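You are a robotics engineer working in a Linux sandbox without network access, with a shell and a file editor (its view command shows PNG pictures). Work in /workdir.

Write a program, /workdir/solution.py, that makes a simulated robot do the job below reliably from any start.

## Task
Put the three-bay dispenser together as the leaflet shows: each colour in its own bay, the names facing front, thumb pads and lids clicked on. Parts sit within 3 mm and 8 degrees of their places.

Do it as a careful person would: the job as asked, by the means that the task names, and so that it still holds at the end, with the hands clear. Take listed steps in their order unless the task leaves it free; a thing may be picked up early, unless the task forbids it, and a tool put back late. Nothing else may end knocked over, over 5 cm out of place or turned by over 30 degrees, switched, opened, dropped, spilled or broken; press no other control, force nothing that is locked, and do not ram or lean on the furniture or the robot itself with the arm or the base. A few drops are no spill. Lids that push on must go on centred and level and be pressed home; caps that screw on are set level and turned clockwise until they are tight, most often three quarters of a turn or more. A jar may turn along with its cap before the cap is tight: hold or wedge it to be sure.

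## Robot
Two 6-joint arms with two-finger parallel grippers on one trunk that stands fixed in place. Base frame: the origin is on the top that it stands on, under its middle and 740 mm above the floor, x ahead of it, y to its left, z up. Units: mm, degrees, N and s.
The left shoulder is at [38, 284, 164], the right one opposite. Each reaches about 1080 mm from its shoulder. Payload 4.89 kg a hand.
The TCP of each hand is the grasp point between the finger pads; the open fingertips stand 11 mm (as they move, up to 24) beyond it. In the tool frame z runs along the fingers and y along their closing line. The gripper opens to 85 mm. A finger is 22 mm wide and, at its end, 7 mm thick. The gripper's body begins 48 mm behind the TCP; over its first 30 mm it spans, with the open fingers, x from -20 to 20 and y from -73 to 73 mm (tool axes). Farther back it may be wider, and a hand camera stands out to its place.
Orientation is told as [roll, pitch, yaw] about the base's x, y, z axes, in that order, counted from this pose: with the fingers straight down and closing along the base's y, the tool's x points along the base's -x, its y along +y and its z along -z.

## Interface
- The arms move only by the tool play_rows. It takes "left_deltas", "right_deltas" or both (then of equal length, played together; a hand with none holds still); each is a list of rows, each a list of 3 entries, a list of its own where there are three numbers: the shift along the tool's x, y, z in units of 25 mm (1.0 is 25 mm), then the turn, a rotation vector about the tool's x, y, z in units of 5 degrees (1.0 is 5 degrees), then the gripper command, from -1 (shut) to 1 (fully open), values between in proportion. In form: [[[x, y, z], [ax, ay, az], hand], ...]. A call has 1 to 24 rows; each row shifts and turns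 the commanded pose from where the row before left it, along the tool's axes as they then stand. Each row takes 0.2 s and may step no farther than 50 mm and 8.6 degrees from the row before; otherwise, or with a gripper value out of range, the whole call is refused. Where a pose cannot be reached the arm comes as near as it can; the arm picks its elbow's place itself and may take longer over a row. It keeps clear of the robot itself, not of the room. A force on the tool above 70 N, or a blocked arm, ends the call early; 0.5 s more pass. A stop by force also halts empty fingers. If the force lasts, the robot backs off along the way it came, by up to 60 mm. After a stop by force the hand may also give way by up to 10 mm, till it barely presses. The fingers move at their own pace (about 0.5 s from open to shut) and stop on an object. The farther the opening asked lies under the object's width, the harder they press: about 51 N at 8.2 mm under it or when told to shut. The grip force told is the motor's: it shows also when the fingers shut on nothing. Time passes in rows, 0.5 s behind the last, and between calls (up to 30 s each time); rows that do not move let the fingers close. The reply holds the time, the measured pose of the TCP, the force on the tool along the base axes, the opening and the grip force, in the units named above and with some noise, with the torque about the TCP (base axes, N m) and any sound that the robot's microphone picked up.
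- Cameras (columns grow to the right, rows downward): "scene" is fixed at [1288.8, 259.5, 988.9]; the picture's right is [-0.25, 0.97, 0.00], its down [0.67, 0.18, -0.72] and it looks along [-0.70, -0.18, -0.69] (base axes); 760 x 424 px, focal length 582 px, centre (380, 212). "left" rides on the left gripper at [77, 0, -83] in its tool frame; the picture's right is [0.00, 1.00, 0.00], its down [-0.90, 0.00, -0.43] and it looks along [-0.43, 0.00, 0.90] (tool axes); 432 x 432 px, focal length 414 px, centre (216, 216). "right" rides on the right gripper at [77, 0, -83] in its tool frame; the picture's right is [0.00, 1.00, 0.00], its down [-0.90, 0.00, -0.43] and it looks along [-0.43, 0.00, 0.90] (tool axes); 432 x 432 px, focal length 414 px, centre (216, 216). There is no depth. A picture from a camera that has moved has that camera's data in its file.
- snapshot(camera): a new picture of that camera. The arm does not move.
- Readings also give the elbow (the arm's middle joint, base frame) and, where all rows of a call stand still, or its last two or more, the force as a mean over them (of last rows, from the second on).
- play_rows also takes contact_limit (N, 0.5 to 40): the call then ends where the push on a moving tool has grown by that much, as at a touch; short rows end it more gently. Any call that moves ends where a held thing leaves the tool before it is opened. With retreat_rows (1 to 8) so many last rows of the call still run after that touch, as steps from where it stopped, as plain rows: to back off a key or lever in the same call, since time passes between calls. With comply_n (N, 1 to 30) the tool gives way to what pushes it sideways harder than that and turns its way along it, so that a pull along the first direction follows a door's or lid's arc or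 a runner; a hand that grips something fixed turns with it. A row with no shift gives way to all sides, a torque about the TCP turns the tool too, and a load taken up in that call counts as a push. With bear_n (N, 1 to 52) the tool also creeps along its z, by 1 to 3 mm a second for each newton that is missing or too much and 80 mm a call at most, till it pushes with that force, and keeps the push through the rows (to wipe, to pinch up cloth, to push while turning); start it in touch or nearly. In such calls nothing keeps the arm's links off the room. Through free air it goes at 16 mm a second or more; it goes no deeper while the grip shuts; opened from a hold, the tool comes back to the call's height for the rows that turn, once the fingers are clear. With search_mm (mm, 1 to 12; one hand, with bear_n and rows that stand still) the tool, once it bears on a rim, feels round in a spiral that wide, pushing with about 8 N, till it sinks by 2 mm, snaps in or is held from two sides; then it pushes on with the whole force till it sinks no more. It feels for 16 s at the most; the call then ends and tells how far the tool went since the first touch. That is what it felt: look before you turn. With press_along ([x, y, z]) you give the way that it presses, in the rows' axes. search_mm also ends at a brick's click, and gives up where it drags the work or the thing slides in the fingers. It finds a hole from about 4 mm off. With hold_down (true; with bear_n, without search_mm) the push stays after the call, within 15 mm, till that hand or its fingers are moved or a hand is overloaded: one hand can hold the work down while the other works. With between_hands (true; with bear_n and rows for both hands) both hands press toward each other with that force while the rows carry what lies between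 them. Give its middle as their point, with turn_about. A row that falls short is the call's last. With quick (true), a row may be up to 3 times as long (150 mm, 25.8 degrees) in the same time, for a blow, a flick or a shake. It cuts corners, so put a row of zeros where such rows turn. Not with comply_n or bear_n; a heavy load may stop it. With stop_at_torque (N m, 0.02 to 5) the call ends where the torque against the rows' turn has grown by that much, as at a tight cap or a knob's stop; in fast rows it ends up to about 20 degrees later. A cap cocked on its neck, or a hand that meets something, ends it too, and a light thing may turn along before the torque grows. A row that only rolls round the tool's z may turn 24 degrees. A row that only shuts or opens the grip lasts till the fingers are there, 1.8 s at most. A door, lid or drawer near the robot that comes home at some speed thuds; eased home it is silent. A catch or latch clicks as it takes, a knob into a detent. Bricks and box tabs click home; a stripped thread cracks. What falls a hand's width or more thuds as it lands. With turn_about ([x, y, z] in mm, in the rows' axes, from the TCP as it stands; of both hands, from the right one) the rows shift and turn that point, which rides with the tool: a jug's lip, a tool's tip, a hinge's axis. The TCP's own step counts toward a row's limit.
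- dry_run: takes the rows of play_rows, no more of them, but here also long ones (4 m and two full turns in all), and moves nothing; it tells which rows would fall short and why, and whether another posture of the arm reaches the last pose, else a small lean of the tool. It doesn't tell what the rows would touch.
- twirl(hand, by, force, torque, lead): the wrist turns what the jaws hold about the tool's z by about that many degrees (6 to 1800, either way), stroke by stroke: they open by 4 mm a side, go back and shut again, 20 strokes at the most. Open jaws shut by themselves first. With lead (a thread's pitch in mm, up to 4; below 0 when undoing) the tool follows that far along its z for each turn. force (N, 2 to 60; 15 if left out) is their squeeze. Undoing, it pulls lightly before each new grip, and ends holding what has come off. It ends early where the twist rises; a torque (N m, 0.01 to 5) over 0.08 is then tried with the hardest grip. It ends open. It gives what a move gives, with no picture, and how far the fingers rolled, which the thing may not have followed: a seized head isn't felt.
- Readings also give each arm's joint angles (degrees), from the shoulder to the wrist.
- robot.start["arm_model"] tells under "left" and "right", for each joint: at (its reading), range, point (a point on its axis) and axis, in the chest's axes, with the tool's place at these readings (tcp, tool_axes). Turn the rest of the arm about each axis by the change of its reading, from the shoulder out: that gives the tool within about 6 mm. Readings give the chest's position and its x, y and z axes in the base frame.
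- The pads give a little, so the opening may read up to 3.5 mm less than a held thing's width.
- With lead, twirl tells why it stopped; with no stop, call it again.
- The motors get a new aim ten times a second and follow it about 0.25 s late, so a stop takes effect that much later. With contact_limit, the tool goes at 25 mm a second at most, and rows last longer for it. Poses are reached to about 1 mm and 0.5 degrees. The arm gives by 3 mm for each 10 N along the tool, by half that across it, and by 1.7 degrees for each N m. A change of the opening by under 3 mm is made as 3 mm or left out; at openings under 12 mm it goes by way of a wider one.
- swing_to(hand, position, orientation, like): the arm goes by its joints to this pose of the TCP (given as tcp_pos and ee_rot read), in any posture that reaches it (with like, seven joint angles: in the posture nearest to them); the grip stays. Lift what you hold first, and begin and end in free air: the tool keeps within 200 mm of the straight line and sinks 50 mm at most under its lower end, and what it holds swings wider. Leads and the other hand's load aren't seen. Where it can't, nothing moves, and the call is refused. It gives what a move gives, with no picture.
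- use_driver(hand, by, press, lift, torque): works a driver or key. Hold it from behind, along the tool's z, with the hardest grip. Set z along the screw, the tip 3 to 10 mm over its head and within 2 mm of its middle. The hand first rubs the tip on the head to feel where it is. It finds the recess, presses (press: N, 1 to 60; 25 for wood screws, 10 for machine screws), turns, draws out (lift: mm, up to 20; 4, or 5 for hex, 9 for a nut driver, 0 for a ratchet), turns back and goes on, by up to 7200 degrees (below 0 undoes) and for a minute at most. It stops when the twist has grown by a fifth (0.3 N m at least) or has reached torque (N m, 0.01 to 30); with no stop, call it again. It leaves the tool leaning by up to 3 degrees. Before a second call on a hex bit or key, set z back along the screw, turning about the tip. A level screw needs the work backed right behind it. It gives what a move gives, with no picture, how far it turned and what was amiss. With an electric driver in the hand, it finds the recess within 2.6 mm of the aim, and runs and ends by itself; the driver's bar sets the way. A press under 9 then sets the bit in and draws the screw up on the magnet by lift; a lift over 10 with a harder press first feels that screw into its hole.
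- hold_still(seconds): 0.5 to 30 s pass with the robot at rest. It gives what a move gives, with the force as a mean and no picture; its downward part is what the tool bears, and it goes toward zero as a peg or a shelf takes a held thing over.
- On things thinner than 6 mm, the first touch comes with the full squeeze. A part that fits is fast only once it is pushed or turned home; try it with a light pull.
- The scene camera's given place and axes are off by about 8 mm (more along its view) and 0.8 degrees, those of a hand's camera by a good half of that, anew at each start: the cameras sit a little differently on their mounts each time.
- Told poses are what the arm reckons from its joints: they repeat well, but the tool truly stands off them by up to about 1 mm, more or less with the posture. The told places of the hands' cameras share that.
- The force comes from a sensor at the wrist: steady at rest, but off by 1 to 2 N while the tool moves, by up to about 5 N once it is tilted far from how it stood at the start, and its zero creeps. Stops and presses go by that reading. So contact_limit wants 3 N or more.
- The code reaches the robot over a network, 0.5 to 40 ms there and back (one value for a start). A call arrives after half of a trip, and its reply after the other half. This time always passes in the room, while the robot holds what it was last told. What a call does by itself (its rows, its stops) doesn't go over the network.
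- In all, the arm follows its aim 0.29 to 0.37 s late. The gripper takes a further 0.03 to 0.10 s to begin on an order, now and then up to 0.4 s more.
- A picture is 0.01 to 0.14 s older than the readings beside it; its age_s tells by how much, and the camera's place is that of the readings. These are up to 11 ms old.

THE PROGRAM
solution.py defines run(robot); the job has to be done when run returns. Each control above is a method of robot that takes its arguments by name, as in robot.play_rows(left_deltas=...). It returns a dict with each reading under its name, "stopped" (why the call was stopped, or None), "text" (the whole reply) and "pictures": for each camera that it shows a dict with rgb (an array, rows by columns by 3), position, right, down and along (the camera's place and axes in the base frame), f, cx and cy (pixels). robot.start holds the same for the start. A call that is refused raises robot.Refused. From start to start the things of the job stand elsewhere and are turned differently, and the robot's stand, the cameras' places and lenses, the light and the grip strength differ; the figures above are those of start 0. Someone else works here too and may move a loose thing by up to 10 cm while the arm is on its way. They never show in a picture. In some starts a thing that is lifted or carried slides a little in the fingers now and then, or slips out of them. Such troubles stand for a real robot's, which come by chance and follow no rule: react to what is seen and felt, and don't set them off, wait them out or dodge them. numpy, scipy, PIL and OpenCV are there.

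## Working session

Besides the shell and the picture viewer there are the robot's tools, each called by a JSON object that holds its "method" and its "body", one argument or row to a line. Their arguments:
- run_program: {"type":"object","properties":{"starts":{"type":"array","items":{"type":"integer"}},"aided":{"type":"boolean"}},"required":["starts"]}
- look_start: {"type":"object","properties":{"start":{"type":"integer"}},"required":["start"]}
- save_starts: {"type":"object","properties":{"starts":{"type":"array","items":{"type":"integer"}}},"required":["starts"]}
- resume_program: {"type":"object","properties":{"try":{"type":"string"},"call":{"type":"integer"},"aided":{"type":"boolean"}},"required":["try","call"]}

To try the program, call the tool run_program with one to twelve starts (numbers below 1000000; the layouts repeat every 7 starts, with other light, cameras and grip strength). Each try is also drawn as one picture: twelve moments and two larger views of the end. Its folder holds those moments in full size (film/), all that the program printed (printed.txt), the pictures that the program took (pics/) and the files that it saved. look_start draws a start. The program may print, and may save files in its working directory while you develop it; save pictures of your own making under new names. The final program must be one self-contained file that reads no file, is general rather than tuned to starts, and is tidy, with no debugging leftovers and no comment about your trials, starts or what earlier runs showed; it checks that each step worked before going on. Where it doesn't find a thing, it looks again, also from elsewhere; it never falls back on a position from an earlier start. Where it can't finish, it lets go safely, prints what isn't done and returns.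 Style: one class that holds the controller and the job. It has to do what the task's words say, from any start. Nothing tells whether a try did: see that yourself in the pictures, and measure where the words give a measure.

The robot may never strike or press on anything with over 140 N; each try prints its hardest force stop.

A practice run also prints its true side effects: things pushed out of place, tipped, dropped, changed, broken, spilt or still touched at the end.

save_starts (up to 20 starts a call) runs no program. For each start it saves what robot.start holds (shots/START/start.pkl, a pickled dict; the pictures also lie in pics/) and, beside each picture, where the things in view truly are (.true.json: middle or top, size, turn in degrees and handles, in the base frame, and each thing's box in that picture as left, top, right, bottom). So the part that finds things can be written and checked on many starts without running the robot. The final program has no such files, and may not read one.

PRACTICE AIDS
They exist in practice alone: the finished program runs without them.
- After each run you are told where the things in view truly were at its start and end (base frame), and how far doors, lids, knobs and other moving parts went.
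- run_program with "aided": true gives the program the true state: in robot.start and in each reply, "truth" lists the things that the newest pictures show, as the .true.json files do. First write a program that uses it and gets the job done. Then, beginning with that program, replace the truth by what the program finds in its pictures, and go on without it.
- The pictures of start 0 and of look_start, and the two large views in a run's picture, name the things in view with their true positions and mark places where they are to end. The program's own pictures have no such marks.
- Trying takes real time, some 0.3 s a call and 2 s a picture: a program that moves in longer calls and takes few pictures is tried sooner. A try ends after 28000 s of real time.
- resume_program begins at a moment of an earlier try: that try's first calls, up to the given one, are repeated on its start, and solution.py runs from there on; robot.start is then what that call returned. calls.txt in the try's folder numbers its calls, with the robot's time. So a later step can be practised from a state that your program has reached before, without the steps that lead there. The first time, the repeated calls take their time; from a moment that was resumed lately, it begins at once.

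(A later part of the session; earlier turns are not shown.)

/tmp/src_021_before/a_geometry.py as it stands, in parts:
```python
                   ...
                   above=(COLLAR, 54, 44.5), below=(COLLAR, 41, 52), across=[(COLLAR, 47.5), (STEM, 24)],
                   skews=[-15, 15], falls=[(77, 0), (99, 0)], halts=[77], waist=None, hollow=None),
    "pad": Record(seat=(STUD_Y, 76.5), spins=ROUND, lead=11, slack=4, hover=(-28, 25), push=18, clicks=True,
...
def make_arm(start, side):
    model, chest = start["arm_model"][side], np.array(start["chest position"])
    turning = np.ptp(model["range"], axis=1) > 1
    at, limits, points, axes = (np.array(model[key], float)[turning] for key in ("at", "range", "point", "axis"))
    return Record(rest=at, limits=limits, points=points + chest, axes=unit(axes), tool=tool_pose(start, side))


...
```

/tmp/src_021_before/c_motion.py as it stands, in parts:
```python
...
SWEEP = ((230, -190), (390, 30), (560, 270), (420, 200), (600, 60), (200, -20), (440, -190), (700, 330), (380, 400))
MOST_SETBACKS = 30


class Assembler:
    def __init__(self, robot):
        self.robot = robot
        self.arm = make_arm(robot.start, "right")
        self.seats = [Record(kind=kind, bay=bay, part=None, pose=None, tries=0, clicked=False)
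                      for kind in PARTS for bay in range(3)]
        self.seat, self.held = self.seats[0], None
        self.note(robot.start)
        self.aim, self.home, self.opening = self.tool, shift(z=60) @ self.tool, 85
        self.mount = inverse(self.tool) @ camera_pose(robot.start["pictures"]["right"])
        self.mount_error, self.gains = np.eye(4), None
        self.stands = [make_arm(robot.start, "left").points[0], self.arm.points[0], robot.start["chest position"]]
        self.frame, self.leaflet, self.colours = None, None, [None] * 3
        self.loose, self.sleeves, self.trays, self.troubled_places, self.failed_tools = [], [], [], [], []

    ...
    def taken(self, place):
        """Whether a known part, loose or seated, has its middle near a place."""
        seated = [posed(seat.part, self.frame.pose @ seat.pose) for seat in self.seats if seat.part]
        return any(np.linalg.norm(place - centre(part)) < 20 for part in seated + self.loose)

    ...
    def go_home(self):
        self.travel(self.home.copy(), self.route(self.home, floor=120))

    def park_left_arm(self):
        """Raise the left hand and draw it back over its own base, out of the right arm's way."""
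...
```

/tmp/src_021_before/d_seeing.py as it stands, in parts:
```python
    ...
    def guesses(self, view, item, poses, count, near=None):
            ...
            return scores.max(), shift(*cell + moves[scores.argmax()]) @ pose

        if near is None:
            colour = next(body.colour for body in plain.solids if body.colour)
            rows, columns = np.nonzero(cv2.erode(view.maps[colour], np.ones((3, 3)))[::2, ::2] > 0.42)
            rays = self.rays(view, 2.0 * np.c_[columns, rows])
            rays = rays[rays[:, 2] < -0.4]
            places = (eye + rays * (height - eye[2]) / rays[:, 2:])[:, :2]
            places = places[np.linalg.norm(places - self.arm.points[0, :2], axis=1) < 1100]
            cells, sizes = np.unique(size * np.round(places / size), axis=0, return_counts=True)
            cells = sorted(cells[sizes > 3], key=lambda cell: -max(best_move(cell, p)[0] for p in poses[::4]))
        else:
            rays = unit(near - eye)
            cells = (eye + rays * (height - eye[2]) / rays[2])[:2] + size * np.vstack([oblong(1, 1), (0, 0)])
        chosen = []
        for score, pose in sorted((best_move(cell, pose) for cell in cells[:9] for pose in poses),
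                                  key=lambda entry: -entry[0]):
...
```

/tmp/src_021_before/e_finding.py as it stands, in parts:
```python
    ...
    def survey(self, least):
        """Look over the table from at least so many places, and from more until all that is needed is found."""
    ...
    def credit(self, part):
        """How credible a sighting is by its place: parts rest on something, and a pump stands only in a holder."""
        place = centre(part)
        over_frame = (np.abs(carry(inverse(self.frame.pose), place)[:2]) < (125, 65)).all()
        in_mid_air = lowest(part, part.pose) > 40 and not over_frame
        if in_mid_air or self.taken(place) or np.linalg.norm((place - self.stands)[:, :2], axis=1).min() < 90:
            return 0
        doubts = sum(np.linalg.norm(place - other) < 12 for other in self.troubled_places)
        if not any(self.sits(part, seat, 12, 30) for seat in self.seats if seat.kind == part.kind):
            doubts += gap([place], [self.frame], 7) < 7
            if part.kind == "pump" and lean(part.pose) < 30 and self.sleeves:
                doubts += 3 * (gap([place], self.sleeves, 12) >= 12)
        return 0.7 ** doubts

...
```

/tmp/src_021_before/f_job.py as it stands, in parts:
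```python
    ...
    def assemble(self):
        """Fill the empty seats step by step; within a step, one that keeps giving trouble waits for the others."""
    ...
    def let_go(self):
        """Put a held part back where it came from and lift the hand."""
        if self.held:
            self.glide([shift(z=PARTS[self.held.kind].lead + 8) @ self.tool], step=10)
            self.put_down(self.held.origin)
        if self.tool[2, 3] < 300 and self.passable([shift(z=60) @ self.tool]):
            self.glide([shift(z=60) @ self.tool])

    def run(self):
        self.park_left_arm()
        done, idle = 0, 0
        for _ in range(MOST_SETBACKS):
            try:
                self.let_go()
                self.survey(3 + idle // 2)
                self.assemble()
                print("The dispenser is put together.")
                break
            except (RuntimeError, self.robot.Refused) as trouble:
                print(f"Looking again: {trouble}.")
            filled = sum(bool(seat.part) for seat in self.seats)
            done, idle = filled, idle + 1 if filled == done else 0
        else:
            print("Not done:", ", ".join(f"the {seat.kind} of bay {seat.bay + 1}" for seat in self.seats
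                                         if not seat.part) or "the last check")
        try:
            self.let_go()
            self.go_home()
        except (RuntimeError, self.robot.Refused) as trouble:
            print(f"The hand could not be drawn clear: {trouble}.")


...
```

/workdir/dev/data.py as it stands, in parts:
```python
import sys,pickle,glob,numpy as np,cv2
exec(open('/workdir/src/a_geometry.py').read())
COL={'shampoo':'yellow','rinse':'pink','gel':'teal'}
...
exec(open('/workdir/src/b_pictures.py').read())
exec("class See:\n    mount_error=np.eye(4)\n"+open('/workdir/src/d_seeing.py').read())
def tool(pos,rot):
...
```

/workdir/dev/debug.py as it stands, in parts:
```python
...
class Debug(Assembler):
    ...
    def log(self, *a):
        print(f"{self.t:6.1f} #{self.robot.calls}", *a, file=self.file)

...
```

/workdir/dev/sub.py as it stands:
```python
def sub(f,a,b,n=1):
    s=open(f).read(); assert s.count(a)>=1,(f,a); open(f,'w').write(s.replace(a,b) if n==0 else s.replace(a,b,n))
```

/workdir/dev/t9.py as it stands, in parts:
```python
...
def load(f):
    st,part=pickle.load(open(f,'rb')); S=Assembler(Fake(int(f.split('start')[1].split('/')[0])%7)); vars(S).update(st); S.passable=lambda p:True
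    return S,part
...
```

```bash
cd /workdir && python3 - <<'E'
exec(open('dev/sub.py').read())
sub('src/c_motion.py','MOST_SETBACKS = 30\n','REACH = 1080\nMOST_SETBACKS = 30\n')
sub('src/d_seeing.py','self.arm.points[0, :2], axis=1) < 1100]','self.arm.points[0, :2], axis=1) < REACH]')
sub('src/e_finding.py','''        if in_mid_air or self.taken(place) or np.linalg.norm((place - self.stands)[:, :2], axis=1).min() < 90:
            return 0
''','''        distances = np.linalg.norm((place - self.stands)[:, :2], axis=1)
        if in_mid_air or self.taken(place) or distances.min() < 90 or distances[0] > REACH:
            return 0
''')
sub('src/c_motion.py','''self.stands = [make_arm(robot.start, "left").points[0], self.arm.points[0], robot.start["chest position"]]''',
'''self.stands = [self.arm.points[0], make_arm(robot.start, "left").points[0], robot.start["chest position"]]''')
sub('src/a_geometry.py','falls=[(77, 0), (99, 0)]','falls=[(77, 0), (99, 0), (46, 0)]')
s=open('src/f_job.py').read()
i=s.index('    def run(self):')
s=s[:i]+'''    def persist(self):
        """Survey and assemble; after a setback begin again, from more places the longer nothing is gained."""
        done, idle = 0, 0
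        for _ in range(MOST_SETBACKS):
            try:
                self.let_go()
                self.survey(3 + idle // 2)
                self.assemble()
                return True
            except (RuntimeError, ValueError, self.robot.Refused) as trouble:
                print(f"Looking again: {trouble}.")
            filled = sum(bool(seat.part) for seat in self.seats)
            done, idle = filled, idle + 1 if filled == done else 0
        return False

    def run(self):
        finished = False
        try:
            self.park_left_arm()
            finished = self.persist()
            self.let_go()
            self.go_home()
        except (RuntimeError, self.robot.Refused) as trouble:
            print(f"Stopped: {trouble}.")
        missing = ", ".join(f"the {seat.kind} of bay {seat.bay + 1}" for seat in self.seats if not seat.part)
        print("The dispenser is put together." if finished else f"Not done: {missing or 'the last check'}.")


def run(robot):
    Assembler(robot).run()
'''
open('src/f_job.py','w').write(s)
E
./build.sh && awk 'length>120' solution.py; python3 -m pyflakes solution.py 2>&1 | head; grep -n -i -E "debug|trial|todo|start [0-9]|pickle|open\(" solution.py
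```

```text
1436 solution.py
python3.13: No module named pyflakes
```

```bash
cd /workdir && python3 - <<'E'
import ast,re
src=open('solution.py').read()
t=ast.parse(src)
names=[n.name for n in ast.walk(t) if isinstance(n,(ast.FunctionDef,ast.ClassDef))]
names+=[x.id for n in t.body if isinstance(n,ast.Assign) for tt in n.targets for x in ast.walk(tt) if isinstance(x,ast.Name)]
for n in names:
    if len(re.findall(r'\b'+n+r'\b',src))<2: print('unused',n)
attrs=set(re.findall(r'self\.(\w+)',src))
for a in attrs:
    if len(re.findall(r'\.'+a+r'\b',src))<2 and a not in names: print('attr once',a)
E
cp solution.py /tmp/solution_021.py; cp -r src /tmp/src_021
```

```text
unused __init__
```

{"method": "run_program", "body": {
  "starts": [26,27,28,29,30,31,32,33,34,35,36,37]
}}

```text
start 26: the program ran to its end; ended at 664 s after 589 calls; force stops 0; side effects: none; picture: runs/021_start26/film.png
truly, at the start (base frame, mm): dispenser frame middle [350.0, 49.0, 56.0], turned 57.0 degrees; dispenser pump middle [70.0, -138.0, 37.0], turned 45.0 degrees; shampoo chamber middle [601.0, 368.0, 54.0], turned 45.0 degrees; dispenser pump middle [116.0, -92.0, 37.0], turned 45.0 degrees; rinse chamber middle [474.0, 240.0, 54.0], turned 45.0 degrees; dispenser pump middle [162.0, -46.0, 37.0], turned 45.0 degrees; gel chamber middle [537.0, 304.0, 54.0], turned 45.0 degrees; chamber lid middle [544.0, 170.0, 17.0], turned 45.0 degrees; yellow thumb pad middle [190.0, -166.0, 13.0], turned 45.0 degrees; chamber lid middle [608.0, 233.0, 17.0], turned 45.0 degrees; pink thumb pad middle [236.0, -120.0, 13.0], turned 45.0 degrees; chamber lid middle [672.0, 297.0, 17.0], turned 45.0 degrees; teal thumb pad middle [144.0, -212.0, 13.0], turned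 45.0 degrees; dispenser leaflet middle [146.0, 238.0, 133.0], turned 53.0 degrees; dispenser tray middle [573.0, 269.0, 6.0], turned 45.0 degrees
truly, at the end (base frame, mm): dispenser frame middle [350.0, 49.0, 56.0], turned 57.0 degrees; shampoo chamber middle [302.0, -3.0, 142.0], turned 58.0 degrees; rinse chamber middle [339.0, 55.0, 142.0], turned 57.0 degrees; gel chamber middle [377.0, 114.0, 142.0], turned 57.0 degrees; chamber lid middle [302.0, -3.0, 198.0], turned 58.0 degrees; yellow thumb pad middle [346.0, -32.0, 85.0], turned -19.0 degrees; chamber lid middle [339.0, 55.0, 198.0], turned 57.0 degrees; pink thumb pad middle [383.0, 27.0, 85.0], turned 44.0 degrees; chamber lid middle [377.0, 114.0, 198.0], turned 57.0 degrees; teal thumb pad middle [421.0, 86.0, 85.0], turned -47.0 degrees
The dispenser is put together.

start 27: the program ran to its end; ended at 714 s after 595 calls; force stops 0; side effects: none; picture: runs/021_start27/film.png
truly, at the start (base frame, mm): dispenser frame middle [343.0, -14.0, 56.0], turned 45.0 degrees; dispenser pump middle [62.0, -175.0, 37.0], turned 37.0 degrees; shampoo chamber middle [601.0, 297.0, 54.0], turned 45.0 degrees; dispenser pump middle [114.0, -136.0, 37.0], turned 37.0 degrees; rinse chamber middle [474.0, 170.0, 54.0], turned 45.0 degrees; dispenser pump middle [166.0, -96.0, 37.0], turned 37.0 degrees; gel chamber middle [537.0, 233.0, 54.0], turned 45.0 degrees; chamber lid middle [544.0, 99.0, 17.0], turned 45.0 degrees; yellow thumb pad middle [177.0, -219.0, 13.0], turned 37.0 degrees; chamber lid middle [608.0, 163.0, 17.0], turned 45.0 degrees; pink thumb pad middle [229.0, -180.0, 13.0], turned 37.0 degrees; chamber lid middle [672.0, 226.0, 17.0], turned 45.0 degrees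; teal thumb pad middle [125.0, -258.0, 13.0], turned 37.0 degrees; dispenser tray middle [573.0, 198.0, 6.0], turned 45.0 degrees; dispenser leaflet middle [181.0, 237.0, 133.0], turned 51.0 degrees
truly, at the end (base frame, mm): dispenser frame middle [344.0, -14.0, 56.0], turned 45.0 degrees; shampoo chamber middle [286.0, -55.0, 142.0], turned 45.0 degrees; rinse chamber middle [335.0, -6.0, 142.0], turned 45.0 degrees; gel chamber middle [384.0, 43.0, 142.0], turned 45.0 degrees; chamber lid middle [286.0, -55.0, 198.0], turned 45.0 degrees; yellow thumb pad middle [322.0, -92.0, 85.0], turned 53.0 degrees; chamber lid middle [335.0, -6.0, 198.0], turned 45.0 degrees; pink thumb pad middle [371.0, -42.0, 85.0], turned -34.0 degrees; chamber lid middle [384.0, 43.0, 198.0], turned 45.0 degrees; teal thumb pad middle [421.0, 7.0, 85.0], turned 110.0 degrees
Looking again: the pad is no longer where it was.
The dispenser is put together.

start 28: the program ran to its end; ended at 693 s after 581 calls; force stops 0; side effects: none; picture: runs/021_start28/film.png
truly, at the start (base frame, mm): dispenser frame middle [324.0, 20.0, 56.0], turned 55.0 degrees; dispenser pump middle [76.0, -207.0, 37.0], turned 48.0 degrees; shampoo chamber middle [601.0, 297.0, 54.0], turned 45.0 degrees; dispenser pump middle [119.0, -159.0, 37.0], turned 48.0 degrees; rinse chamber middle [474.0, 170.0, 54.0], turned 45.0 degrees; dispenser pump middle [163.0, -111.0, 37.0], turned 48.0 degrees; gel chamber middle [537.0, 233.0, 54.0], turned 45.0 degrees; chamber lid middle [544.0, 99.0, 17.0], turned 45.0 degrees; yellow thumb pad middle [197.0, -230.0, 13.0], turned 48.0 degrees; chamber lid middle [608.0, 163.0, 17.0], turned 45.0 degrees; pink thumb pad middle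 [241.0, -181.0, 13.0], turned 48.0 degrees; chamber lid middle [672.0, 226.0, 17.0], turned 45.0 degrees; teal thumb pad middle [153.0, -278.0, 13.0], turned 48.0 degrees; dispenser tray middle [573.0, 198.0, 6.0], turned 45.0 degrees; dispenser leaflet middle [189.0, 244.0, 133.0], turned 56.0 degrees
truly, at the end (base frame, mm): dispenser frame middle [324.0, 20.0, 56.0], turned 55.0 degrees; shampoo chamber middle [274.0, -30.0, 142.0], turned 54.0 degrees; rinse chamber middle [314.0, 28.0, 142.0], turned 54.0 degrees; gel chamber middle [355.0, 85.0, 142.0], turned 55.0 degrees; chamber lid middle [274.0, -30.0, 198.0], turned 54.0 degrees; yellow thumb pad middle [316.0, -60.0, 85.0], turned -18.0 degrees; chamber lid middle [314.0, 28.0, 198.0], turned 54.0 degrees; pink thumb pad middle [356.0, -2.0, 85.0], turned -16.0 degrees; chamber lid middle [355.0, 85.0, 198.0], turned 55.0 degrees; teal thumb pad middle [396.0, 55.0, 85.0], turned 128.0 degrees
The dispenser is put together.

start 29: the program ran to its end; ended at 864 s after 783 calls; force stops 0; side effects: none; picture: runs/021_start29/film.png
truly, at the start (base frame, mm): dispenser frame middle [333.0, -14.0, 56.0], turned 36.0 degrees; dispenser pump middle [65.0, -211.0, 37.0], turned 51.0 degrees; shampoo chamber middle [601.0, 297.0, 54.0], turned 45.0 degrees; dispenser pump middle [106.0, -161.0, 37.0], turned 51.0 degrees; rinse chamber middle [474.0, 170.0, 54.0], turned 45.0 degrees; dispenser pump middle [147.0, -110.0, 37.0], turned 51.0 degrees; gel chamber middle [537.0, 233.0, 54.0], turned 45.0 degrees; chamber lid middle [544.0, 99.0, 17.0], turned 45.0 degrees; yellow thumb pad middle [188.0, -227.0, 13.0], turned 51.0 degrees; chamber lid middle [608.0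, 163.0, 17.0], turned 45.0 degrees; pink thumb pad middle [229.0, -176.0, 13.0], turned 51.0 degrees; chamber lid middle [672.0, 226.0, 17.0], turned 45.0 degrees; teal thumb pad middle [146.0, -277.0, 13.0], turned 51.0 degrees; dispenser tray middle [573.0, 198.0, 6.0], turned 45.0 degrees; dispenser leaflet middle [207.0, 257.0, 133.0], turned 44.0 degrees
truly, at the end (base frame, mm): dispenser frame middle [333.0, -14.0, 56.0], turned 36.0 degrees; shampoo chamber middle [270.0, -45.0, 142.0], turned 35.0 degrees; rinse chamber middle [326.0, -4.0, 142.0], turned 36.0 degrees; gel chamber middle [382.0, 38.0, 142.0], turned 36.0 degrees; chamber lid middle [270.0, -45.0, 198.0], turned 35.0 degrees; yellow thumb pad middle [300.0, -87.0, 85.0], turned 117.0 degrees; chamber lid middle [326.0, -4.0, 199.0], turned 36.0 degrees; pink thumb pad middle [357.0, -46.0, 85.0], turned -30.0 degrees; chamber lid middle [382.0, 38.0, 198.0], turned 36.0 degrees; teal thumb pad middle [413.0, -4.0, 85.0], turned 113.0 degrees
Looking again: the chamber slipped out of the fingers.
Looking again: there is no way to take the lid.
The dispenser is put together.

start 30: the program ran to its end; ended at 704 s after 583 calls; force stops 0; side effects: none; picture: runs/021_start30/film.png
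truly, at the start (base frame, mm): dispenser frame middle [337.0, 8.0, 56.0], turned 24.0 degrees; dispenser pump middle [57.0, -184.0, 37.0], turned 37.0 degrees; shampoo chamber middle [608.0, 287.0, 54.0], turned 46.0 degrees; dispenser pump middle [109.0, -145.0, 37.0], turned 37.0 degrees; rinse chamber middle [481.0, 159.0, 54.0], turned 46.0 degrees; dispenser pump middle [161.0, -106.0, 37.0], turned 37.0 degrees; gel chamber middle [544.0, 223.0, 54.0], turned 46.0 degrees; chamber lid middle [553.0, 89.0, 17.0], turned 46.0 degrees; yellow thumb pad middle [173.0, -229.0, 13.0], turned 37.0 degrees; chamber lid middle [616.0, 153.0, 17.0], turned 46.0 degrees; pink thumb pad middle [224.0, -190.0, 13.0], turned 37.0 degrees; chamber lid middle [679.0, 217.0, 17.0], turned 46.0 degrees; teal thumb pad middle [121.0, -268.0, 13.0], turned 37.0 degrees; dispenser leaflet middle [177.0, 245.0, 133.0], turned 38.0 degrees; dispenser tray middle [580.0, 188.0, 6.0], turned 46.0 degrees
truly, at the end (base frame, mm): dispenser frame middle [337.0, 8.0, 56.0], turned 24.0 degrees; shampoo chamber middle [268.0, -9.0, 142.0], turned 23.0 degrees; rinse chamber middle [333.0, 20.0, 142.0], turned 24.0 degrees; gel chamber middle [397.0, 49.0, 142.0], turned 24.0 degrees; chamber lid middle [268.0, -9.0, 198.0], turned 23.0 degrees; yellow thumb pad middle [290.0, -57.0, 85.0], turned 90.0 degrees; chamber lid middle [333.0, 20.0, 198.0], turned 24.0 degrees; pink thumb pad middle [354.0, -28.0, 85.0], turned 91.0 degrees; chamber lid middle [397.0, 49.0, 198.0], turned 24.0 degrees; teal thumb pad middle [418.0, 1.0, 85.0], turned 91.0 degrees
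The dispenser is put together.

start 31: the program ran to its end; ended at 808 s after 664 calls; force stops 0; side effects: none; picture: runs/021_start31/film.png
truly, at the start (base frame, mm): dispenser frame middle [371.0, 73.0, 56.0], turned 49.0 degrees; dispenser pump middle [107.0, -164.0, 37.0], turned 56.0 degrees; shampoo chamber middle [591.0, 382.0, 54.0], turned 44.0 degrees; dispenser pump middle [144.0, -111.0, 37.0], turned 56.0 degrees; rinse chamber middle [461.0, 258.0, 54.0], turned 44.0 degrees; dispenser pump middle [180.0, -57.0, 37.0], turned 56.0 degrees; gel chamber middle [526.0, 320.0, 54.0], turned 44.0 degrees; chamber lid middle [531.0, 186.0, 17.0], turned 44.0 degrees; yellow thumb pad middle [231.0, -170.0, 13.0], turned 56.0 degrees; chamber lid middle [596.0, 248.0, 17.0], turned 44.0 degrees; pink thumb pad middle [267.0, -116.0, 13.0], turned 56.0 degrees; chamber lid middle [661.0, 310.0, 17.0], turned 44.0 degrees; teal thumb pad middle [194.0, -223.0, 13.0], turned 56.0 degrees; dispenser tray middle [561.0, 284.0, 6.0], turned 44.0 degrees; dispenser leaflet middle [201.0, 248.0, 133.0], turned 56.0 degrees
truly, at the end (base frame, mm): dispenser frame middle [371.0, 73.0, 56.0], turned 49.0 degrees; shampoo chamber middle [314.0, 28.0, 142.0], turned 48.0 degrees; rinse chamber middle [362.0, 81.0, 142.0], turned 48.0 degrees; gel chamber middle [408.0, 134.0, 142.0], turned 48.0 degrees; chamber lid middle [314.0, 28.0, 198.0], turned 48.0 degrees; yellow thumb pad middle [354.0, -6.0, 85.0], turned 106.0 degrees; chamber lid middle [362.0, 81.0, 198.0], turned 48.0 degrees; pink thumb pad middle [400.0, 46.0, 85.0], turned 74.0 degrees; chamber lid middle [408.0, 134.0, 198.0], turned 48.0 degrees; teal thumb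 pad middle [447.0, 99.0, 85.0], turned 135.0 degrees
Looking again: the pump slipped out of the fingers.
Looking again: the chamber slipped out of the fingers.
The dispenser is put together.

start 32: the program ran to its end; ended at 724 s after 597 calls; force stops 0; side effects: none; picture: runs/021_start32/film.png
truly, at the start (base frame, mm): dispenser frame middle [311.0, 72.0, 56.0], turned 44.0 degrees; dispenser pump middle [65.0, -128.0, 37.0], turned 45.0 degrees; shampoo chamber middle [616.0, 356.0, 54.0], turned 45.0 degrees; dispenser pump middle [111.0, -82.0, 37.0], turned 45.0 degrees; rinse chamber middle [489.0, 227.0, 54.0], turned 45.0 degrees; dispenser pump middle [157.0, -37.0, 37.0], turned 45.0 degrees; gel chamber middle [552.0, 291.0, 54.0], turned 45.0 degrees; chamber lid middle [560.0, 157.0, 17.0], turned 45.0 degrees; yellow thumb pad middle [185.0, -157.0, 13.0], turned 45.0 degrees; chamber lid middle [624.0, 221.0, 17.0], turned 45.0 degrees; pink thumb pad middle [231.0, -111.0, 13.0], turned 45.0 degrees; chamber lid middle [687.0, 285.0, 17.0], turned 45.0 degrees; teal thumb pad middle [138.0, -203.0, 13.0], turned 45.0 degrees; dispenser tray middle [588.0, 256.0, 6.0], turned 45.0 degrees; dispenser leaflet middle [240.0, 300.0, 133.0], turned 56.0 degrees
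truly, at the end (base frame, mm): dispenser frame middle [311.0, 72.0, 56.0], turned 44.0 degrees; shampoo chamber middle [252.0, 32.0, 142.0], turned 43.0 degrees; rinse chamber middle [303.0, 82.0, 142.0], turned 44.0 degrees; gel chamber middle [353.0, 130.0, 142.0], turned 44.0 degrees; chamber lid middle [252.0, 33.0, 198.0], turned 43.0 degrees; yellow thumb pad middle [288.0, -5.0, 85.0], turned 88.0 degrees; chamber lid middle [303.0, 82.0, 198.0], turned 44.0 degrees; pink thumb pad middle [339.0, 44.0, 85.0], turned 57.0 degrees; chamber lid middle [353.0, 130.0, 198.0], turned 44.0 degrees; teal thumb pad middle [389.0, 92.0, 85.0], turned 89.0 degrees
The dispenser is put together.

start 33: the program ran to its end; ended at 760 s after 620 calls; force stops 0; side effects: none; picture: runs/021_start33/film.png
truly, at the start (base frame, mm): dispenser frame middle [350.0, 49.0, 56.0], turned 57.0 degrees; dispenser pump middle [70.0, -138.0, 37.0], turned 45.0 degrees; shampoo chamber middle [601.0, 368.0, 54.0], turned 45.0 degrees; dispenser pump middle [116.0, -92.0, 37.0], turned 45.0 degrees; rinse chamber middle [474.0, 240.0, 54.0], turned 45.0 degrees; dispenser pump middle [162.0, -46.0, 37.0], turned 45.0 degrees; gel chamber middle [537.0, 304.0, 54.0], turned 45.0 degrees; chamber lid middle [544.0, 170.0, 17.0], turned 45.0 degrees; yellow thumb pad middle [190.0, -166.0, 13.0], turned 45.0 degrees; chamber lid middle [608.0, 233.0, 17.0], turned 45.0 degrees; pink thumb pad middle [236.0, -120.0, 13.0], turned 45.0 degrees; chamber lid middle [672.0, 297.0, 17.0], turned 45.0 degrees; teal thumb pad middle [144.0, -212.0, 13.0], turned 45.0 degrees; dispenser leaflet middle [146.0, 238.0, 133.0], turned 53.0 degrees; dispenser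 tray middle [573.0, 269.0, 6.0], turned 45.0 degrees
truly, at the end (base frame, mm): dispenser frame middle [350.0, 49.0, 56.0], turned 57.0 degrees; shampoo chamber middle [303.0, -4.0, 142.0], turned 57.0 degrees; rinse chamber middle [340.0, 55.0, 142.0], turned 57.0 degrees; gel chamber middle [378.0, 115.0, 142.0], turned 58.0 degrees; chamber lid middle [303.0, -4.0, 198.0], turned 57.0 degrees; yellow thumb pad middle [346.0, -32.0, 85.0], turned -17.0 degrees; chamber lid middle [340.0, 55.0, 198.0], turned 57.0 degrees; pink thumb pad middle [383.0, 27.0, 85.0], turned 44.0 degrees; chamber lid middle [378.0, 115.0, 198.0], turned 58.0 degrees; teal thumb pad middle [421.0, 86.0, 85.0], turned -46.0 degrees
Looking again: the lid did not click.
The dispenser is put together.

start 34: the program ran to its end; ended at 691 s after 599 calls; force stops 0; side effects: none; picture: runs/021_start34/film.png
truly, at the start (base frame, mm): dispenser frame middle [343.0, -14.0, 56.0], turned 45.0 degrees; dispenser pump middle [62.0, -175.0, 37.0], turned 37.0 degrees; shampoo chamber middle [601.0, 297.0, 54.0], turned 45.0 degrees; dispenser pump middle [114.0, -136.0, 37.0], turned 37.0 degrees; rinse chamber middle [474.0, 170.0, 54.0], turned 45.0 degrees; dispenser pump middle [166.0, -96.0, 37.0], turned 37.0 degrees; gel chamber middle [537.0, 233.0, 54.0], turned 45.0 degrees; chamber lid middle [544.0, 99.0, 17.0], turned 45.0 degrees; yellow thumb pad middle [177.0, -219.0, 13.0], turned 37.0 degrees; chamber lid middle [608.0, 163.0, 17.0], turned 45.0 degrees; pink thumb pad middle [229.0, -180.0, 13.0], turned 37.0 degrees; chamber lid middle [672.0, 226.0, 17.0], turned 45.0 degrees; teal thumb pad middle [125.0, -258.0, 13.0], turned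 37.0 degrees; dispenser tray middle [573.0, 198.0, 6.0], turned 45.0 degrees; dispenser leaflet middle [181.0, 237.0, 133.0], turned 51.0 degrees
truly, at the end (base frame, mm): dispenser frame middle [378.0, -65.0, 56.0], turned 46.0 degrees; shampoo chamber middle [320.0, -105.0, 142.0], turned 46.0 degrees; rinse chamber middle [369.0, -56.0, 142.0], turned 45.0 degrees; gel chamber middle [418.0, -6.0, 142.0], turned 45.0 degrees; chamber lid middle [320.0, -105.0, 198.0], turned 46.0 degrees; yellow thumb pad middle [357.0, -143.0, 85.0], turned -66.0 degrees; chamber lid middle [369.0, -56.0, 198.0], turned 45.0 degrees; pink thumb pad middle [406.0, -93.0, 85.0], turned -9.0 degrees; chamber lid middle [418.0, -6.0, 198.0], turned 45.0 degrees; teal thumb pad middle [455.0, -43.0, 85.0], turned 108.0 degrees
The dispenser is put together.

start 35: the program ran to its end; ended at 776 s after 635 calls; force stops 0; side effects: none; picture: runs/021_start35/film.png
truly, at the start (base frame, mm): dispenser frame middle [324.0, 20.0, 56.0], turned 55.0 degrees; dispenser pump middle [76.0, -207.0, 37.0], turned 48.0 degrees; shampoo chamber middle [601.0, 297.0, 54.0], turned 45.0 degrees; dispenser pump middle [119.0, -159.0, 37.0], turned 48.0 degrees; rinse chamber middle [474.0, 170.0, 54.0], turned 45.0 degrees; dispenser pump middle [163.0, -111.0, 37.0], turned 48.0 degrees; gel chamber middle [537.0, 233.0, 54.0], turned 45.0 degrees; chamber lid middle [544.0, 99.0, 17.0], turned 45.0 degrees; yellow thumb pad middle [197.0, -230.0, 13.0], turned 48.0 degrees; chamber lid middle [608.0, 163.0, 17.0], turned 45.0 degrees; pink thumb pad middle [241.0, -181.0, 13.0], turned 48.0 degrees; chamber lid middle [672.0, 226.0, 17.0], turned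 45.0 degrees; teal thumb pad middle [153.0, -278.0, 13.0], turned 48.0 degrees; dispenser tray middle [573.0, 198.0, 6.0], turned 45.0 degrees
truly, at the end (base frame, mm): dispenser frame middle [324.0, 20.0, 56.0], turned 55.0 degrees; shampoo chamber middle [273.0, -29.0, 142.0], turned 54.0 degrees; rinse chamber middle [314.0, 29.0, 142.0], turned 55.0 degrees; gel chamber middle [354.0, 84.0, 142.0], turned 55.0 degrees; chamber lid middle [273.0, -29.0, 198.0], turned 54.0 degrees; yellow thumb pad middle [316.0, -60.0, 85.0], turned 135.0 degrees; chamber lid middle [314.0, 29.0, 198.0], turned 55.0 degrees; pink thumb pad middle [356.0, -2.0, 85.0], turned 108.0 degrees; chamber lid middle [354.0, 84.0, 198.0], turned 55.0 degrees; teal thumb pad middle [396.0, 55.0, 85.0], turned 133.0 degrees
Looking again: the chamber slipped out of the fingers.
The dispenser is put together.

start 36: the program ran to its end; ended at 734 s after 611 calls; force stops 0; side effects: none; picture: runs/021_start36/film.png
truly, at the start (base frame, mm): dispenser frame middle [333.0, -14.0, 56.0], turned 36.0 degrees; dispenser pump middle [65.0, -211.0, 37.0], turned 51.0 degrees; shampoo chamber middle [601.0, 297.0, 54.0], turned 45.0 degrees; dispenser pump middle [106.0, -161.0, 37.0], turned 51.0 degrees; rinse chamber middle [474.0, 170.0, 54.0], turned 45.0 degrees; dispenser pump middle [147.0, -110.0, 37.0], turned 51.0 degrees; gel chamber middle [537.0, 233.0, 54.0], turned 45.0 degrees; chamber lid middle [544.0, 99.0, 17.0], turned 45.0 degrees; yellow thumb pad middle [188.0, -227.0, 13.0], turned 51.0 degrees; chamber lid middle [608.0, 163.0, 17.0], turned 45.0 degrees; pink thumb pad middle [229.0, -176.0, 13.0], turned 51.0 degrees; chamber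 lid middle [672.0, 226.0, 17.0], turned 45.0 degrees; teal thumb pad middle [146.0, -277.0, 13.0], turned 51.0 degrees; dispenser tray middle [573.0, 198.0, 6.0], turned 45.0 degrees; dispenser leaflet middle [207.0, 257.0, 133.0], turned 44.0 degrees
truly, at the end (base frame, mm): dispenser frame middle [333.0, -14.0, 56.0], turned 36.0 degrees; shampoo chamber middle [270.0, -45.0, 142.0], turned 36.0 degrees; rinse chamber middle [326.0, -4.0, 142.0], turned 36.0 degrees; gel chamber middle [382.0, 38.0, 142.0], turned 36.0 degrees; chamber lid middle [270.0, -45.0, 198.0], turned 36.0 degrees; yellow thumb pad middle [300.0, -87.0, 85.0], turned 118.0 degrees; chamber lid middle [326.0, -4.0, 198.0], turned 36.0 degrees; pink thumb pad middle [357.0, -46.0, 85.0], turned -32.0 degrees; chamber lid middle [382.0, 38.0, 198.0], turned 36.0 degrees; teal thumb pad middle [413.0, -4.0, 85.0], turned 115.0 degrees
The dispenser is put together.

start 37: the program ran to its end; ended at 745 s after 603 calls; force stops 0; side effects: none; picture: runs/021_start37/film.png
truly, at the start (base frame, mm): dispenser frame middle [337.0, 8.0, 56.0], turned 24.0 degrees; dispenser pump middle [57.0, -184.0, 37.0], turned 37.0 degrees; shampoo chamber middle [608.0, 287.0, 54.0], turned 46.0 degrees; dispenser pump middle [109.0, -145.0, 37.0], turned 37.0 degrees; rinse chamber middle [481.0, 159.0, 54.0], turned 46.0 degrees; dispenser pump middle [161.0, -106.0, 37.0], turned 37.0 degrees; gel chamber middle [544.0, 223.0, 54.0], turned 46.0 degrees; chamber lid middle [553.0, 89.0, 17.0], turned 46.0 degrees; yellow thumb pad middle [173.0, -229.0, 13.0], turned 37.0 degrees; chamber lid middle [616.0, 153.0, 17.0], turned 46.0 degrees; pink thumb pad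 middle [224.0, -190.0, 13.0], turned 37.0 degrees; chamber lid middle [679.0, 217.0, 17.0], turned 46.0 degrees; teal thumb pad middle [121.0, -268.0, 13.0], turned 37.0 degrees; dispenser leaflet middle [177.0, 245.0, 133.0], turned 38.0 degrees; dispenser tray middle [580.0, 188.0, 6.0], turned 46.0 degrees
truly, at the end (base frame, mm): dispenser frame middle [337.0, 8.0, 56.0], turned 24.0 degrees; shampoo chamber middle [269.0, -9.0, 142.0], turned 24.0 degrees; rinse chamber middle [332.0, 19.0, 142.0], turned 25.0 degrees; gel chamber middle [396.0, 49.0, 142.0], turned 25.0 degrees; chamber lid middle [269.0, -9.0, 198.0], turned 24.0 degrees; yellow thumb pad middle [290.0, -57.0, 85.0], turned 89.0 degrees; chamber lid middle [332.0, 19.0, 198.0], turned 25.0 degrees; pink thumb pad middle [354.0, -28.0, 85.0], turned 91.0 degrees; chamber lid middle [396.0, 49.0, 198.0], turned 25.0 degrees; teal thumb pad middle [418.0, 1.0, 85.0], turned 119.0 degrees
Looking again: the pad slipped out of the fingers.
The dispenser is put together.
```

```bash
cd /workdir && cmp solution.py /tmp/solution_021.py && echo same && ls runs/021_start29 && head -5 runs/021_start29/calls.txt && for s in 26 27 28 29 30 31 32 33 34 35 36 37; do echo -n "$s: snaps $(grep -c -i snap\  runs/021_start$s/calls.txt) pics $(ls runs/021_start$s/pics/*.png | wc -l); "; done; echo; cat runs/021_start29/printed.txt; ls runs/021_start29/pics | tail -4; ls runs/021_start29/film
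```

```text
same
calls.txt
film
film.png
pics
printed.txt
solution.py
1 3.3 s play_rows
2 3.3 s dry_run
3 4.6 s play_rows
4 4.7 s snapshot
5 4.9 s dry_run
26: snaps 0 pics 89; 27: snaps 0 pics 94; 28: snaps 0 pics 88; 29: snaps 0 pics 107; 30: snaps 0 pics 88; 31: snaps 0 pics 103; 32: snaps 0 pics 88; 33: snaps 0 pics 96; 34: snaps 0 pics 96; 35: snaps 0 pics 96; 36: snaps 0 pics 88; 37: snaps 0 pics 95; 
Looking again: the chamber slipped out of the fingers.
Looking again: there is no way to take the lid.
The dispenser is put together.
824_right.json
824_right.png
828_right.json
828_right.png
00_0s.png
01_37s.png
02_83s.png
03_109s.png
04_161s.png
05_206s.png
06_289s.png
07_362s.png
08_497s.png
09_615s.png
10_798s.png
11_864s.png
```

View /workdir/runs/021_start29/film.png

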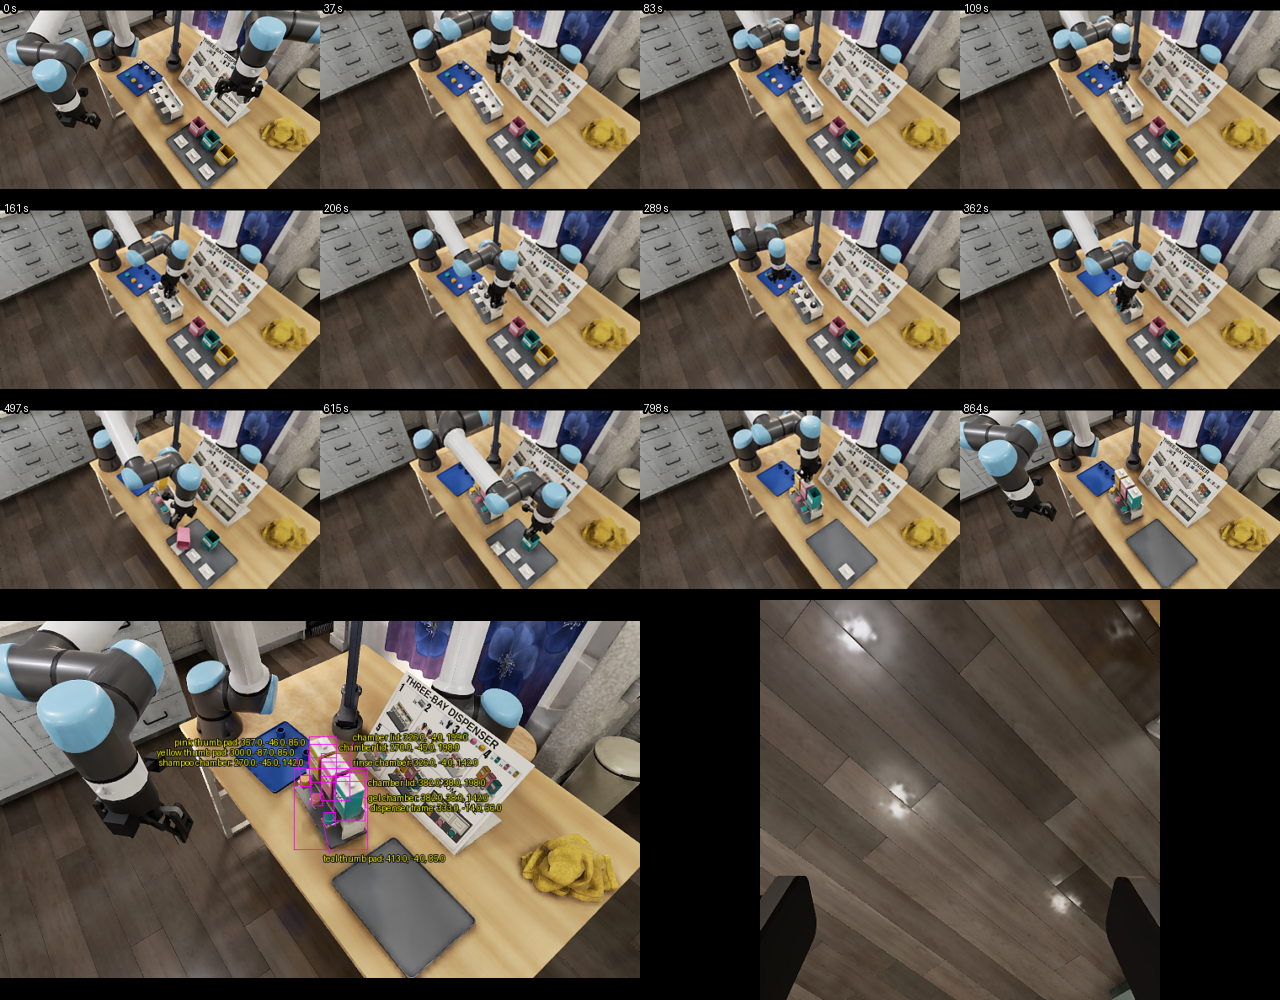

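```bash
cd /workdir && python3 - <<'E'
import glob,re,collections,pickle
heard=collections.Counter(); pushes=collections.Counter()
for f in sorted(glob.glob('runs/01[5-9]_*/log.txt')+glob.glob('runs/020_*/log.txt')):
    kind=None
    for l in open(f):
        m=re.search(r'===== (\w+)',l)
        if m: kind=m.group(1)
        if '   ! ' in l:
            m=re.search(r"(a \w+[^\[]*|\[[\"'][^\]]*\])\s*\[",l)
            for w in ('snap','click','thud','crack'):
                if w in l: heard[kind,w]+=1
        m=re.search(r'push (\d+) -> (\S+) click (\w+)',l)
        if m: pushes[kind,m.group(1),m.group(3)]+=1
print(sorted(heard.items(),key=str)); print(sorted(pushes.items(),key=str))
E
grep -h -m2 -i snap runs/016_start*/log.txt | head -3 | cut -c1-200
grep -H -E "push (22|60) " runs/016_start*/log.txt | grep False | cut -c1-260 | head -8
python3 - <<'E'
import glob,pickle,collections,sys
c=collections.Counter()
for f in sorted(glob.glob('/workdir/runs/016_*/data.pkl')):
    shots=pickle.load(open(f,'rb'))
    for t in shots[-1]['truth']:
        if t['name']=='chamber lid': c[t['centre'][2],t['tilt']]+=1
print(c)
E
```

```text
[(('chamber', 'thud'), 8), (('lid', 'snap'), 81), (('lid', 'thud'), 16), (('pad', 'snap'), 136), (('pad', 'thud'), 4), (('pump', 'thud'), 9)]
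[(('chamber', '14', 'False'), 275), (('chamber', '4', 'False'), 101), (('lid', '22', 'False'), 5), (('lid', '22', 'True'), 77), (('lid', '4', 'False'), 47), (('lid', '60', 'False'), 1), (('lid', '60', 'True'), 4), (('pad', '18', 'False'), 142), (('pad', '18', 'True'), 7), (('pad', '4', 'False'), 17), (('pad', '60', 'True'), 129), (('pump', '4', 'False'), 9), (('pump', '8', 'False'), 154)]
 231.8 #186    ! play_rows  snap [-4.1, -4.2, 29.2]
 296.9 #242    ! play_rows  snap [-2.5, -3.6, 26.0]
 255.9 #203    ! play_rows  snap [-0.2, -3.5, 19.5]
runs/016_start23/log.txt: 624.5 #534   push 22 -> 1.0 click False 1.7:1(-0,-1) 1.5:5(-1,-1) 1.3:12(-1,-0) 1.2:14(-0,-1) 1.2:16(-0,-0) 1.1:18(-1,0) 1.0:21(-0,0) 1.7:2(1,0) xy [-0.5  0.1]
Counter({(198.0, 0): 30})
```

View /workdir/runs/021_start34/film.png

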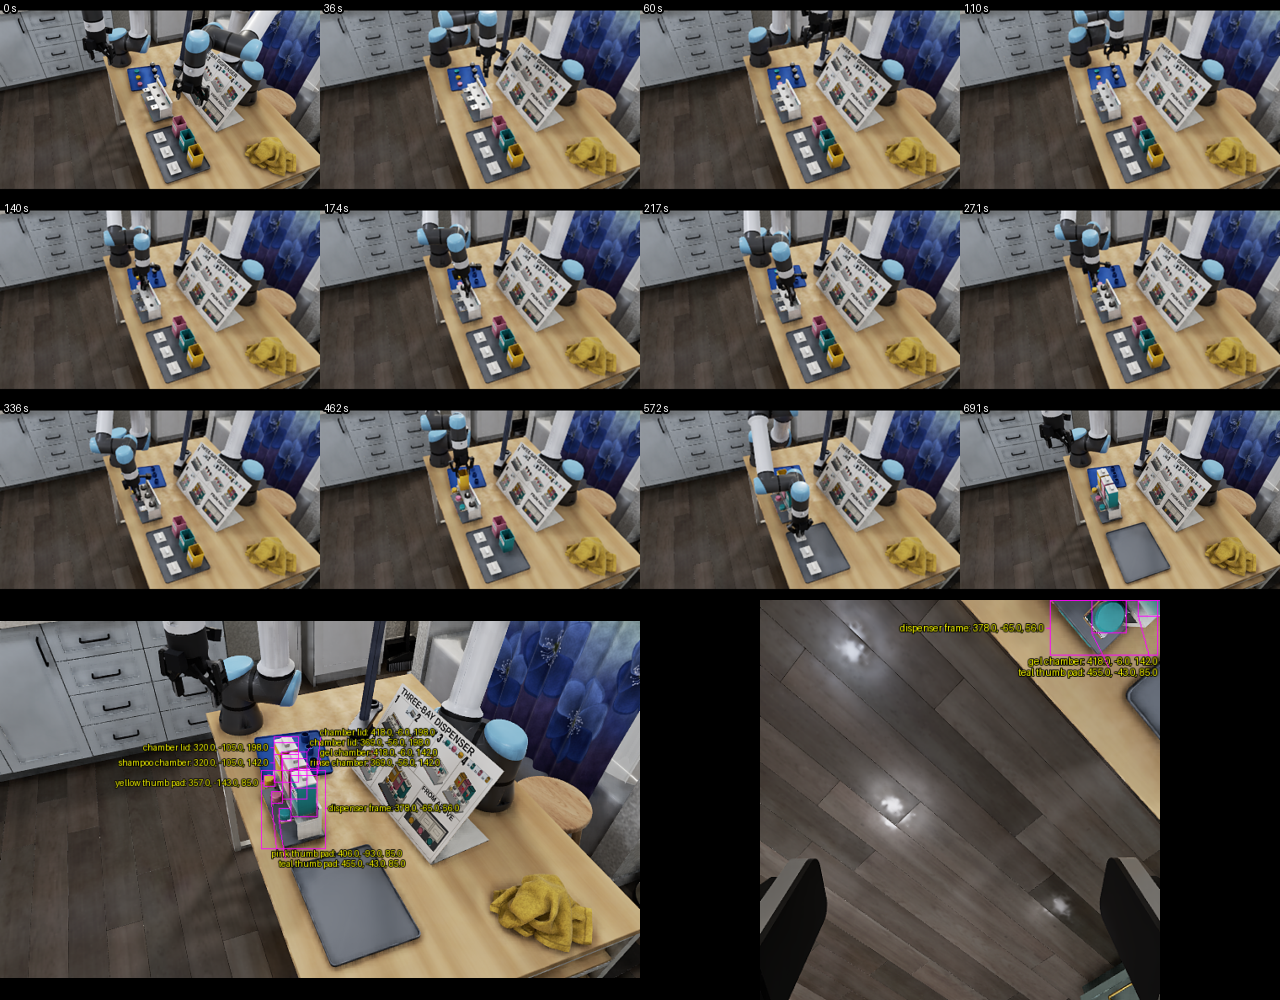

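```bash
cd /workdir && grep -H -E "push (22|60) " runs/01[5-9]_*/log.txt runs/020_*/log.txt | grep -E "push 22 .*False" | cut -c1-230; echo; python3 - <<'E'
import glob,pickle,collections,re
for f in sorted(glob.glob('/workdir/runs/01[5-9]_*/data.pkl')+glob.glob('/workdir/runs/020_*/data.pkl')):
    try: shots=pickle.load(open(f,'rb'))
    except Exception as e: continue
    seen=[]
    for s in shots:
        for t in s['truth']:
            if t['name']=='chamber lid' and 198.5<t['centre'][2]<203 and s['caller'] in('check','look_closely','survey'):
                seen.append((round(s['t']),s['caller'],t['centre'][2],t['tilt']))
    if seen: print(f[14:-9],seen[:3],'...',seen[-1], 'last t',round(shots[-1]['t']))
E
echo; tail -110 runs/021_start29/calls.txt | awk '{printf "%s:%s:%s ", $1,$2,substr($4,1,4)}'
```

```text
runs/016_start23/log.txt: 624.5 #534   push 22 -> 1.0 click False 1.7:1(-0,-1) 1.5:5(-1,-1) 1.3:12(-1,-0) 1.2:14(-0,-1) 1.2:16(-0,-0) 1.1:18(-1,0) 1.0:21(-0,0) 1.7:2(1,0) xy [-0.5  0.1]
runs/017_start3/log.txt:1399.7 #1116   push 22 -> 1.2 click False 2.0:1(-0,-0) 1.8:5(-1,-1) 1.6:11(-1,-1) 1.6:13(-1,-1) 1.6:17(-1,-1) 1.3:19(-1,-1) 1.4:19(-0,-0) 1.2:21(-1,-0) 2.2:2(-1,-0) xy [-0.7 -0.2]
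runs/019_start9/log.txt:1093.1 #824   push 22 -> 11.0 click False 13.3:-9(-3,0) 13.7:-4(-1,-0) 13.2:-0(0,-1) 12.7:4(1,-1) 12.2:8(2,-0) 12.0:13(3,0) 11.7:16(4,-0) 11.6:18(5,-0) 11.5:18(5,-1) 11.1:19(5,1) 11.0:22(5,2) 12.1:-8(-2,0) 
runs/020_start3/log.txt:1030.5 #808   push 22 -> 1.1 click False 1.9:1(-0,-0) 1.7:5(-0,-1) 1.4:10(-1,-1) 1.5:13(-1,-1) 1.3:16(-1,-1) 1.1:19(-1,-1) 1.1:21(-1,1) 2.1:3(-0,0) xy [-0.5 -0.8]
runs/020_start6/log.txt: 928.3 #767   push 22 -> 0.7 click False 1.6:1(-0,-1) 1.4:5(-1,-1) 1.2:12(-1,-2) 1.2:14(-0,-2) 1.1:16(-1,-2) 0.8:18(-2,-1) 0.7:21(-1,-1) 1.6:2(-0,-1) xy [ 0.6 -0. ]

016_start23 [(627, 'check', 199.0, 0)] ... (627, 'check', 199.0, 0) last t 695
017_start3 [(1402, 'check', 199.0, 0)] ... (1402, 'check', 199.0, 0) last t 1525
017_start6 [(2090, 'survey', 199.0, 0), (2093, 'survey', 199.0, 0), (2096, 'survey', 199.0, 0)] ... (2200, 'look_closely', 199.0, 0) last t 2276
020_start3 [(1033, 'check', 199.0, 0)] ... (1033, 'check', 199.0, 0) last t 1057
020_start6 [(931, 'check', 199.0, 0)] ... (931, 'check', 199.0, 0) last t 1001

674:731.5:play 675:732.5:play 676:733.6:play 677:734.7:play 678:736.2:play 679:736.5:dry_ 680:741.4:play 681:742.5:play 682:742.5:snap 683:743.9:play 684:745.0:play 685:746.1:play 686:748.0:play 687:748.9:play 688:749.8:play 689:750.7:play 690:751.5:play 691:752.6:play 692:754.1:play 693:754.1:snap 694:754.6:dry_ 695:757.6:play 696:758.7:play 697:758.8:snap 698:759.4:dry_ 699:764.9:play 700:766.0:play 701:766.0:snap 702:767.2:dry_ 703:767.3:dry_ 704:767.3:dry_ 705:770.6:play 706:771.7:play 707:771.7:snap 708:772.9:play 709:774.0:play 710:775.1:play 711:777.6:play 712:777.6:snap 713:778.7:play 714:779.8:play 715:780.9:play 716:782.0:play 717:783.5:play 718:783.7:dry_ 719:788.4:play 720:789.5:play 721:789.5:snap 722:790.7:play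 723:791.8:play 724:793.7:play 725:794.6:play 726:795.5:play 727:796.4:play 728:797.3:play 729:798.2:play 730:799.1:play 731:800.0:play 732:801.1:play 733:802.6:play 734:802.6:snap 735:803.0:dry_ 736:805.9:play 737:807.0:play 738:807.0:snap 739:807.7:dry_ 740:811.8:play 741:812.9:play 742:812.9:snap 743:814.0:dry_ 744:814.0:dry_ 745:814.1:dry_ 746:818.8:play 747:819.9:play 748:819.9:snap 749:821.0:play 750:822.1:play 751:824.6:play 752:824.6:snap 753:825.8:play 754:826.9:play 755:828.0:play 756:829.1:play 757:830.5:play 758:830.6:dry_ 759:835.3:play 760:836.4:play 761:836.4:snap 762:837.6:play 763:839.5:play 764:840.3:play 765:841.2:play 766:842.1:play 767:843.0:play 768:843.9:play 769:845.0:play 770:846.5:play 771:846.5:snap 772:847.3:dry_ 773:849.8:play 774:850.9:play 775:850.9:snap 776:851.5:dry_ 777:854.8:play 778:855.9:play 779:855.9:snap 780:856.4:dry_ 781:861.9:play 782:862.8:play 783:863.9:play 
```

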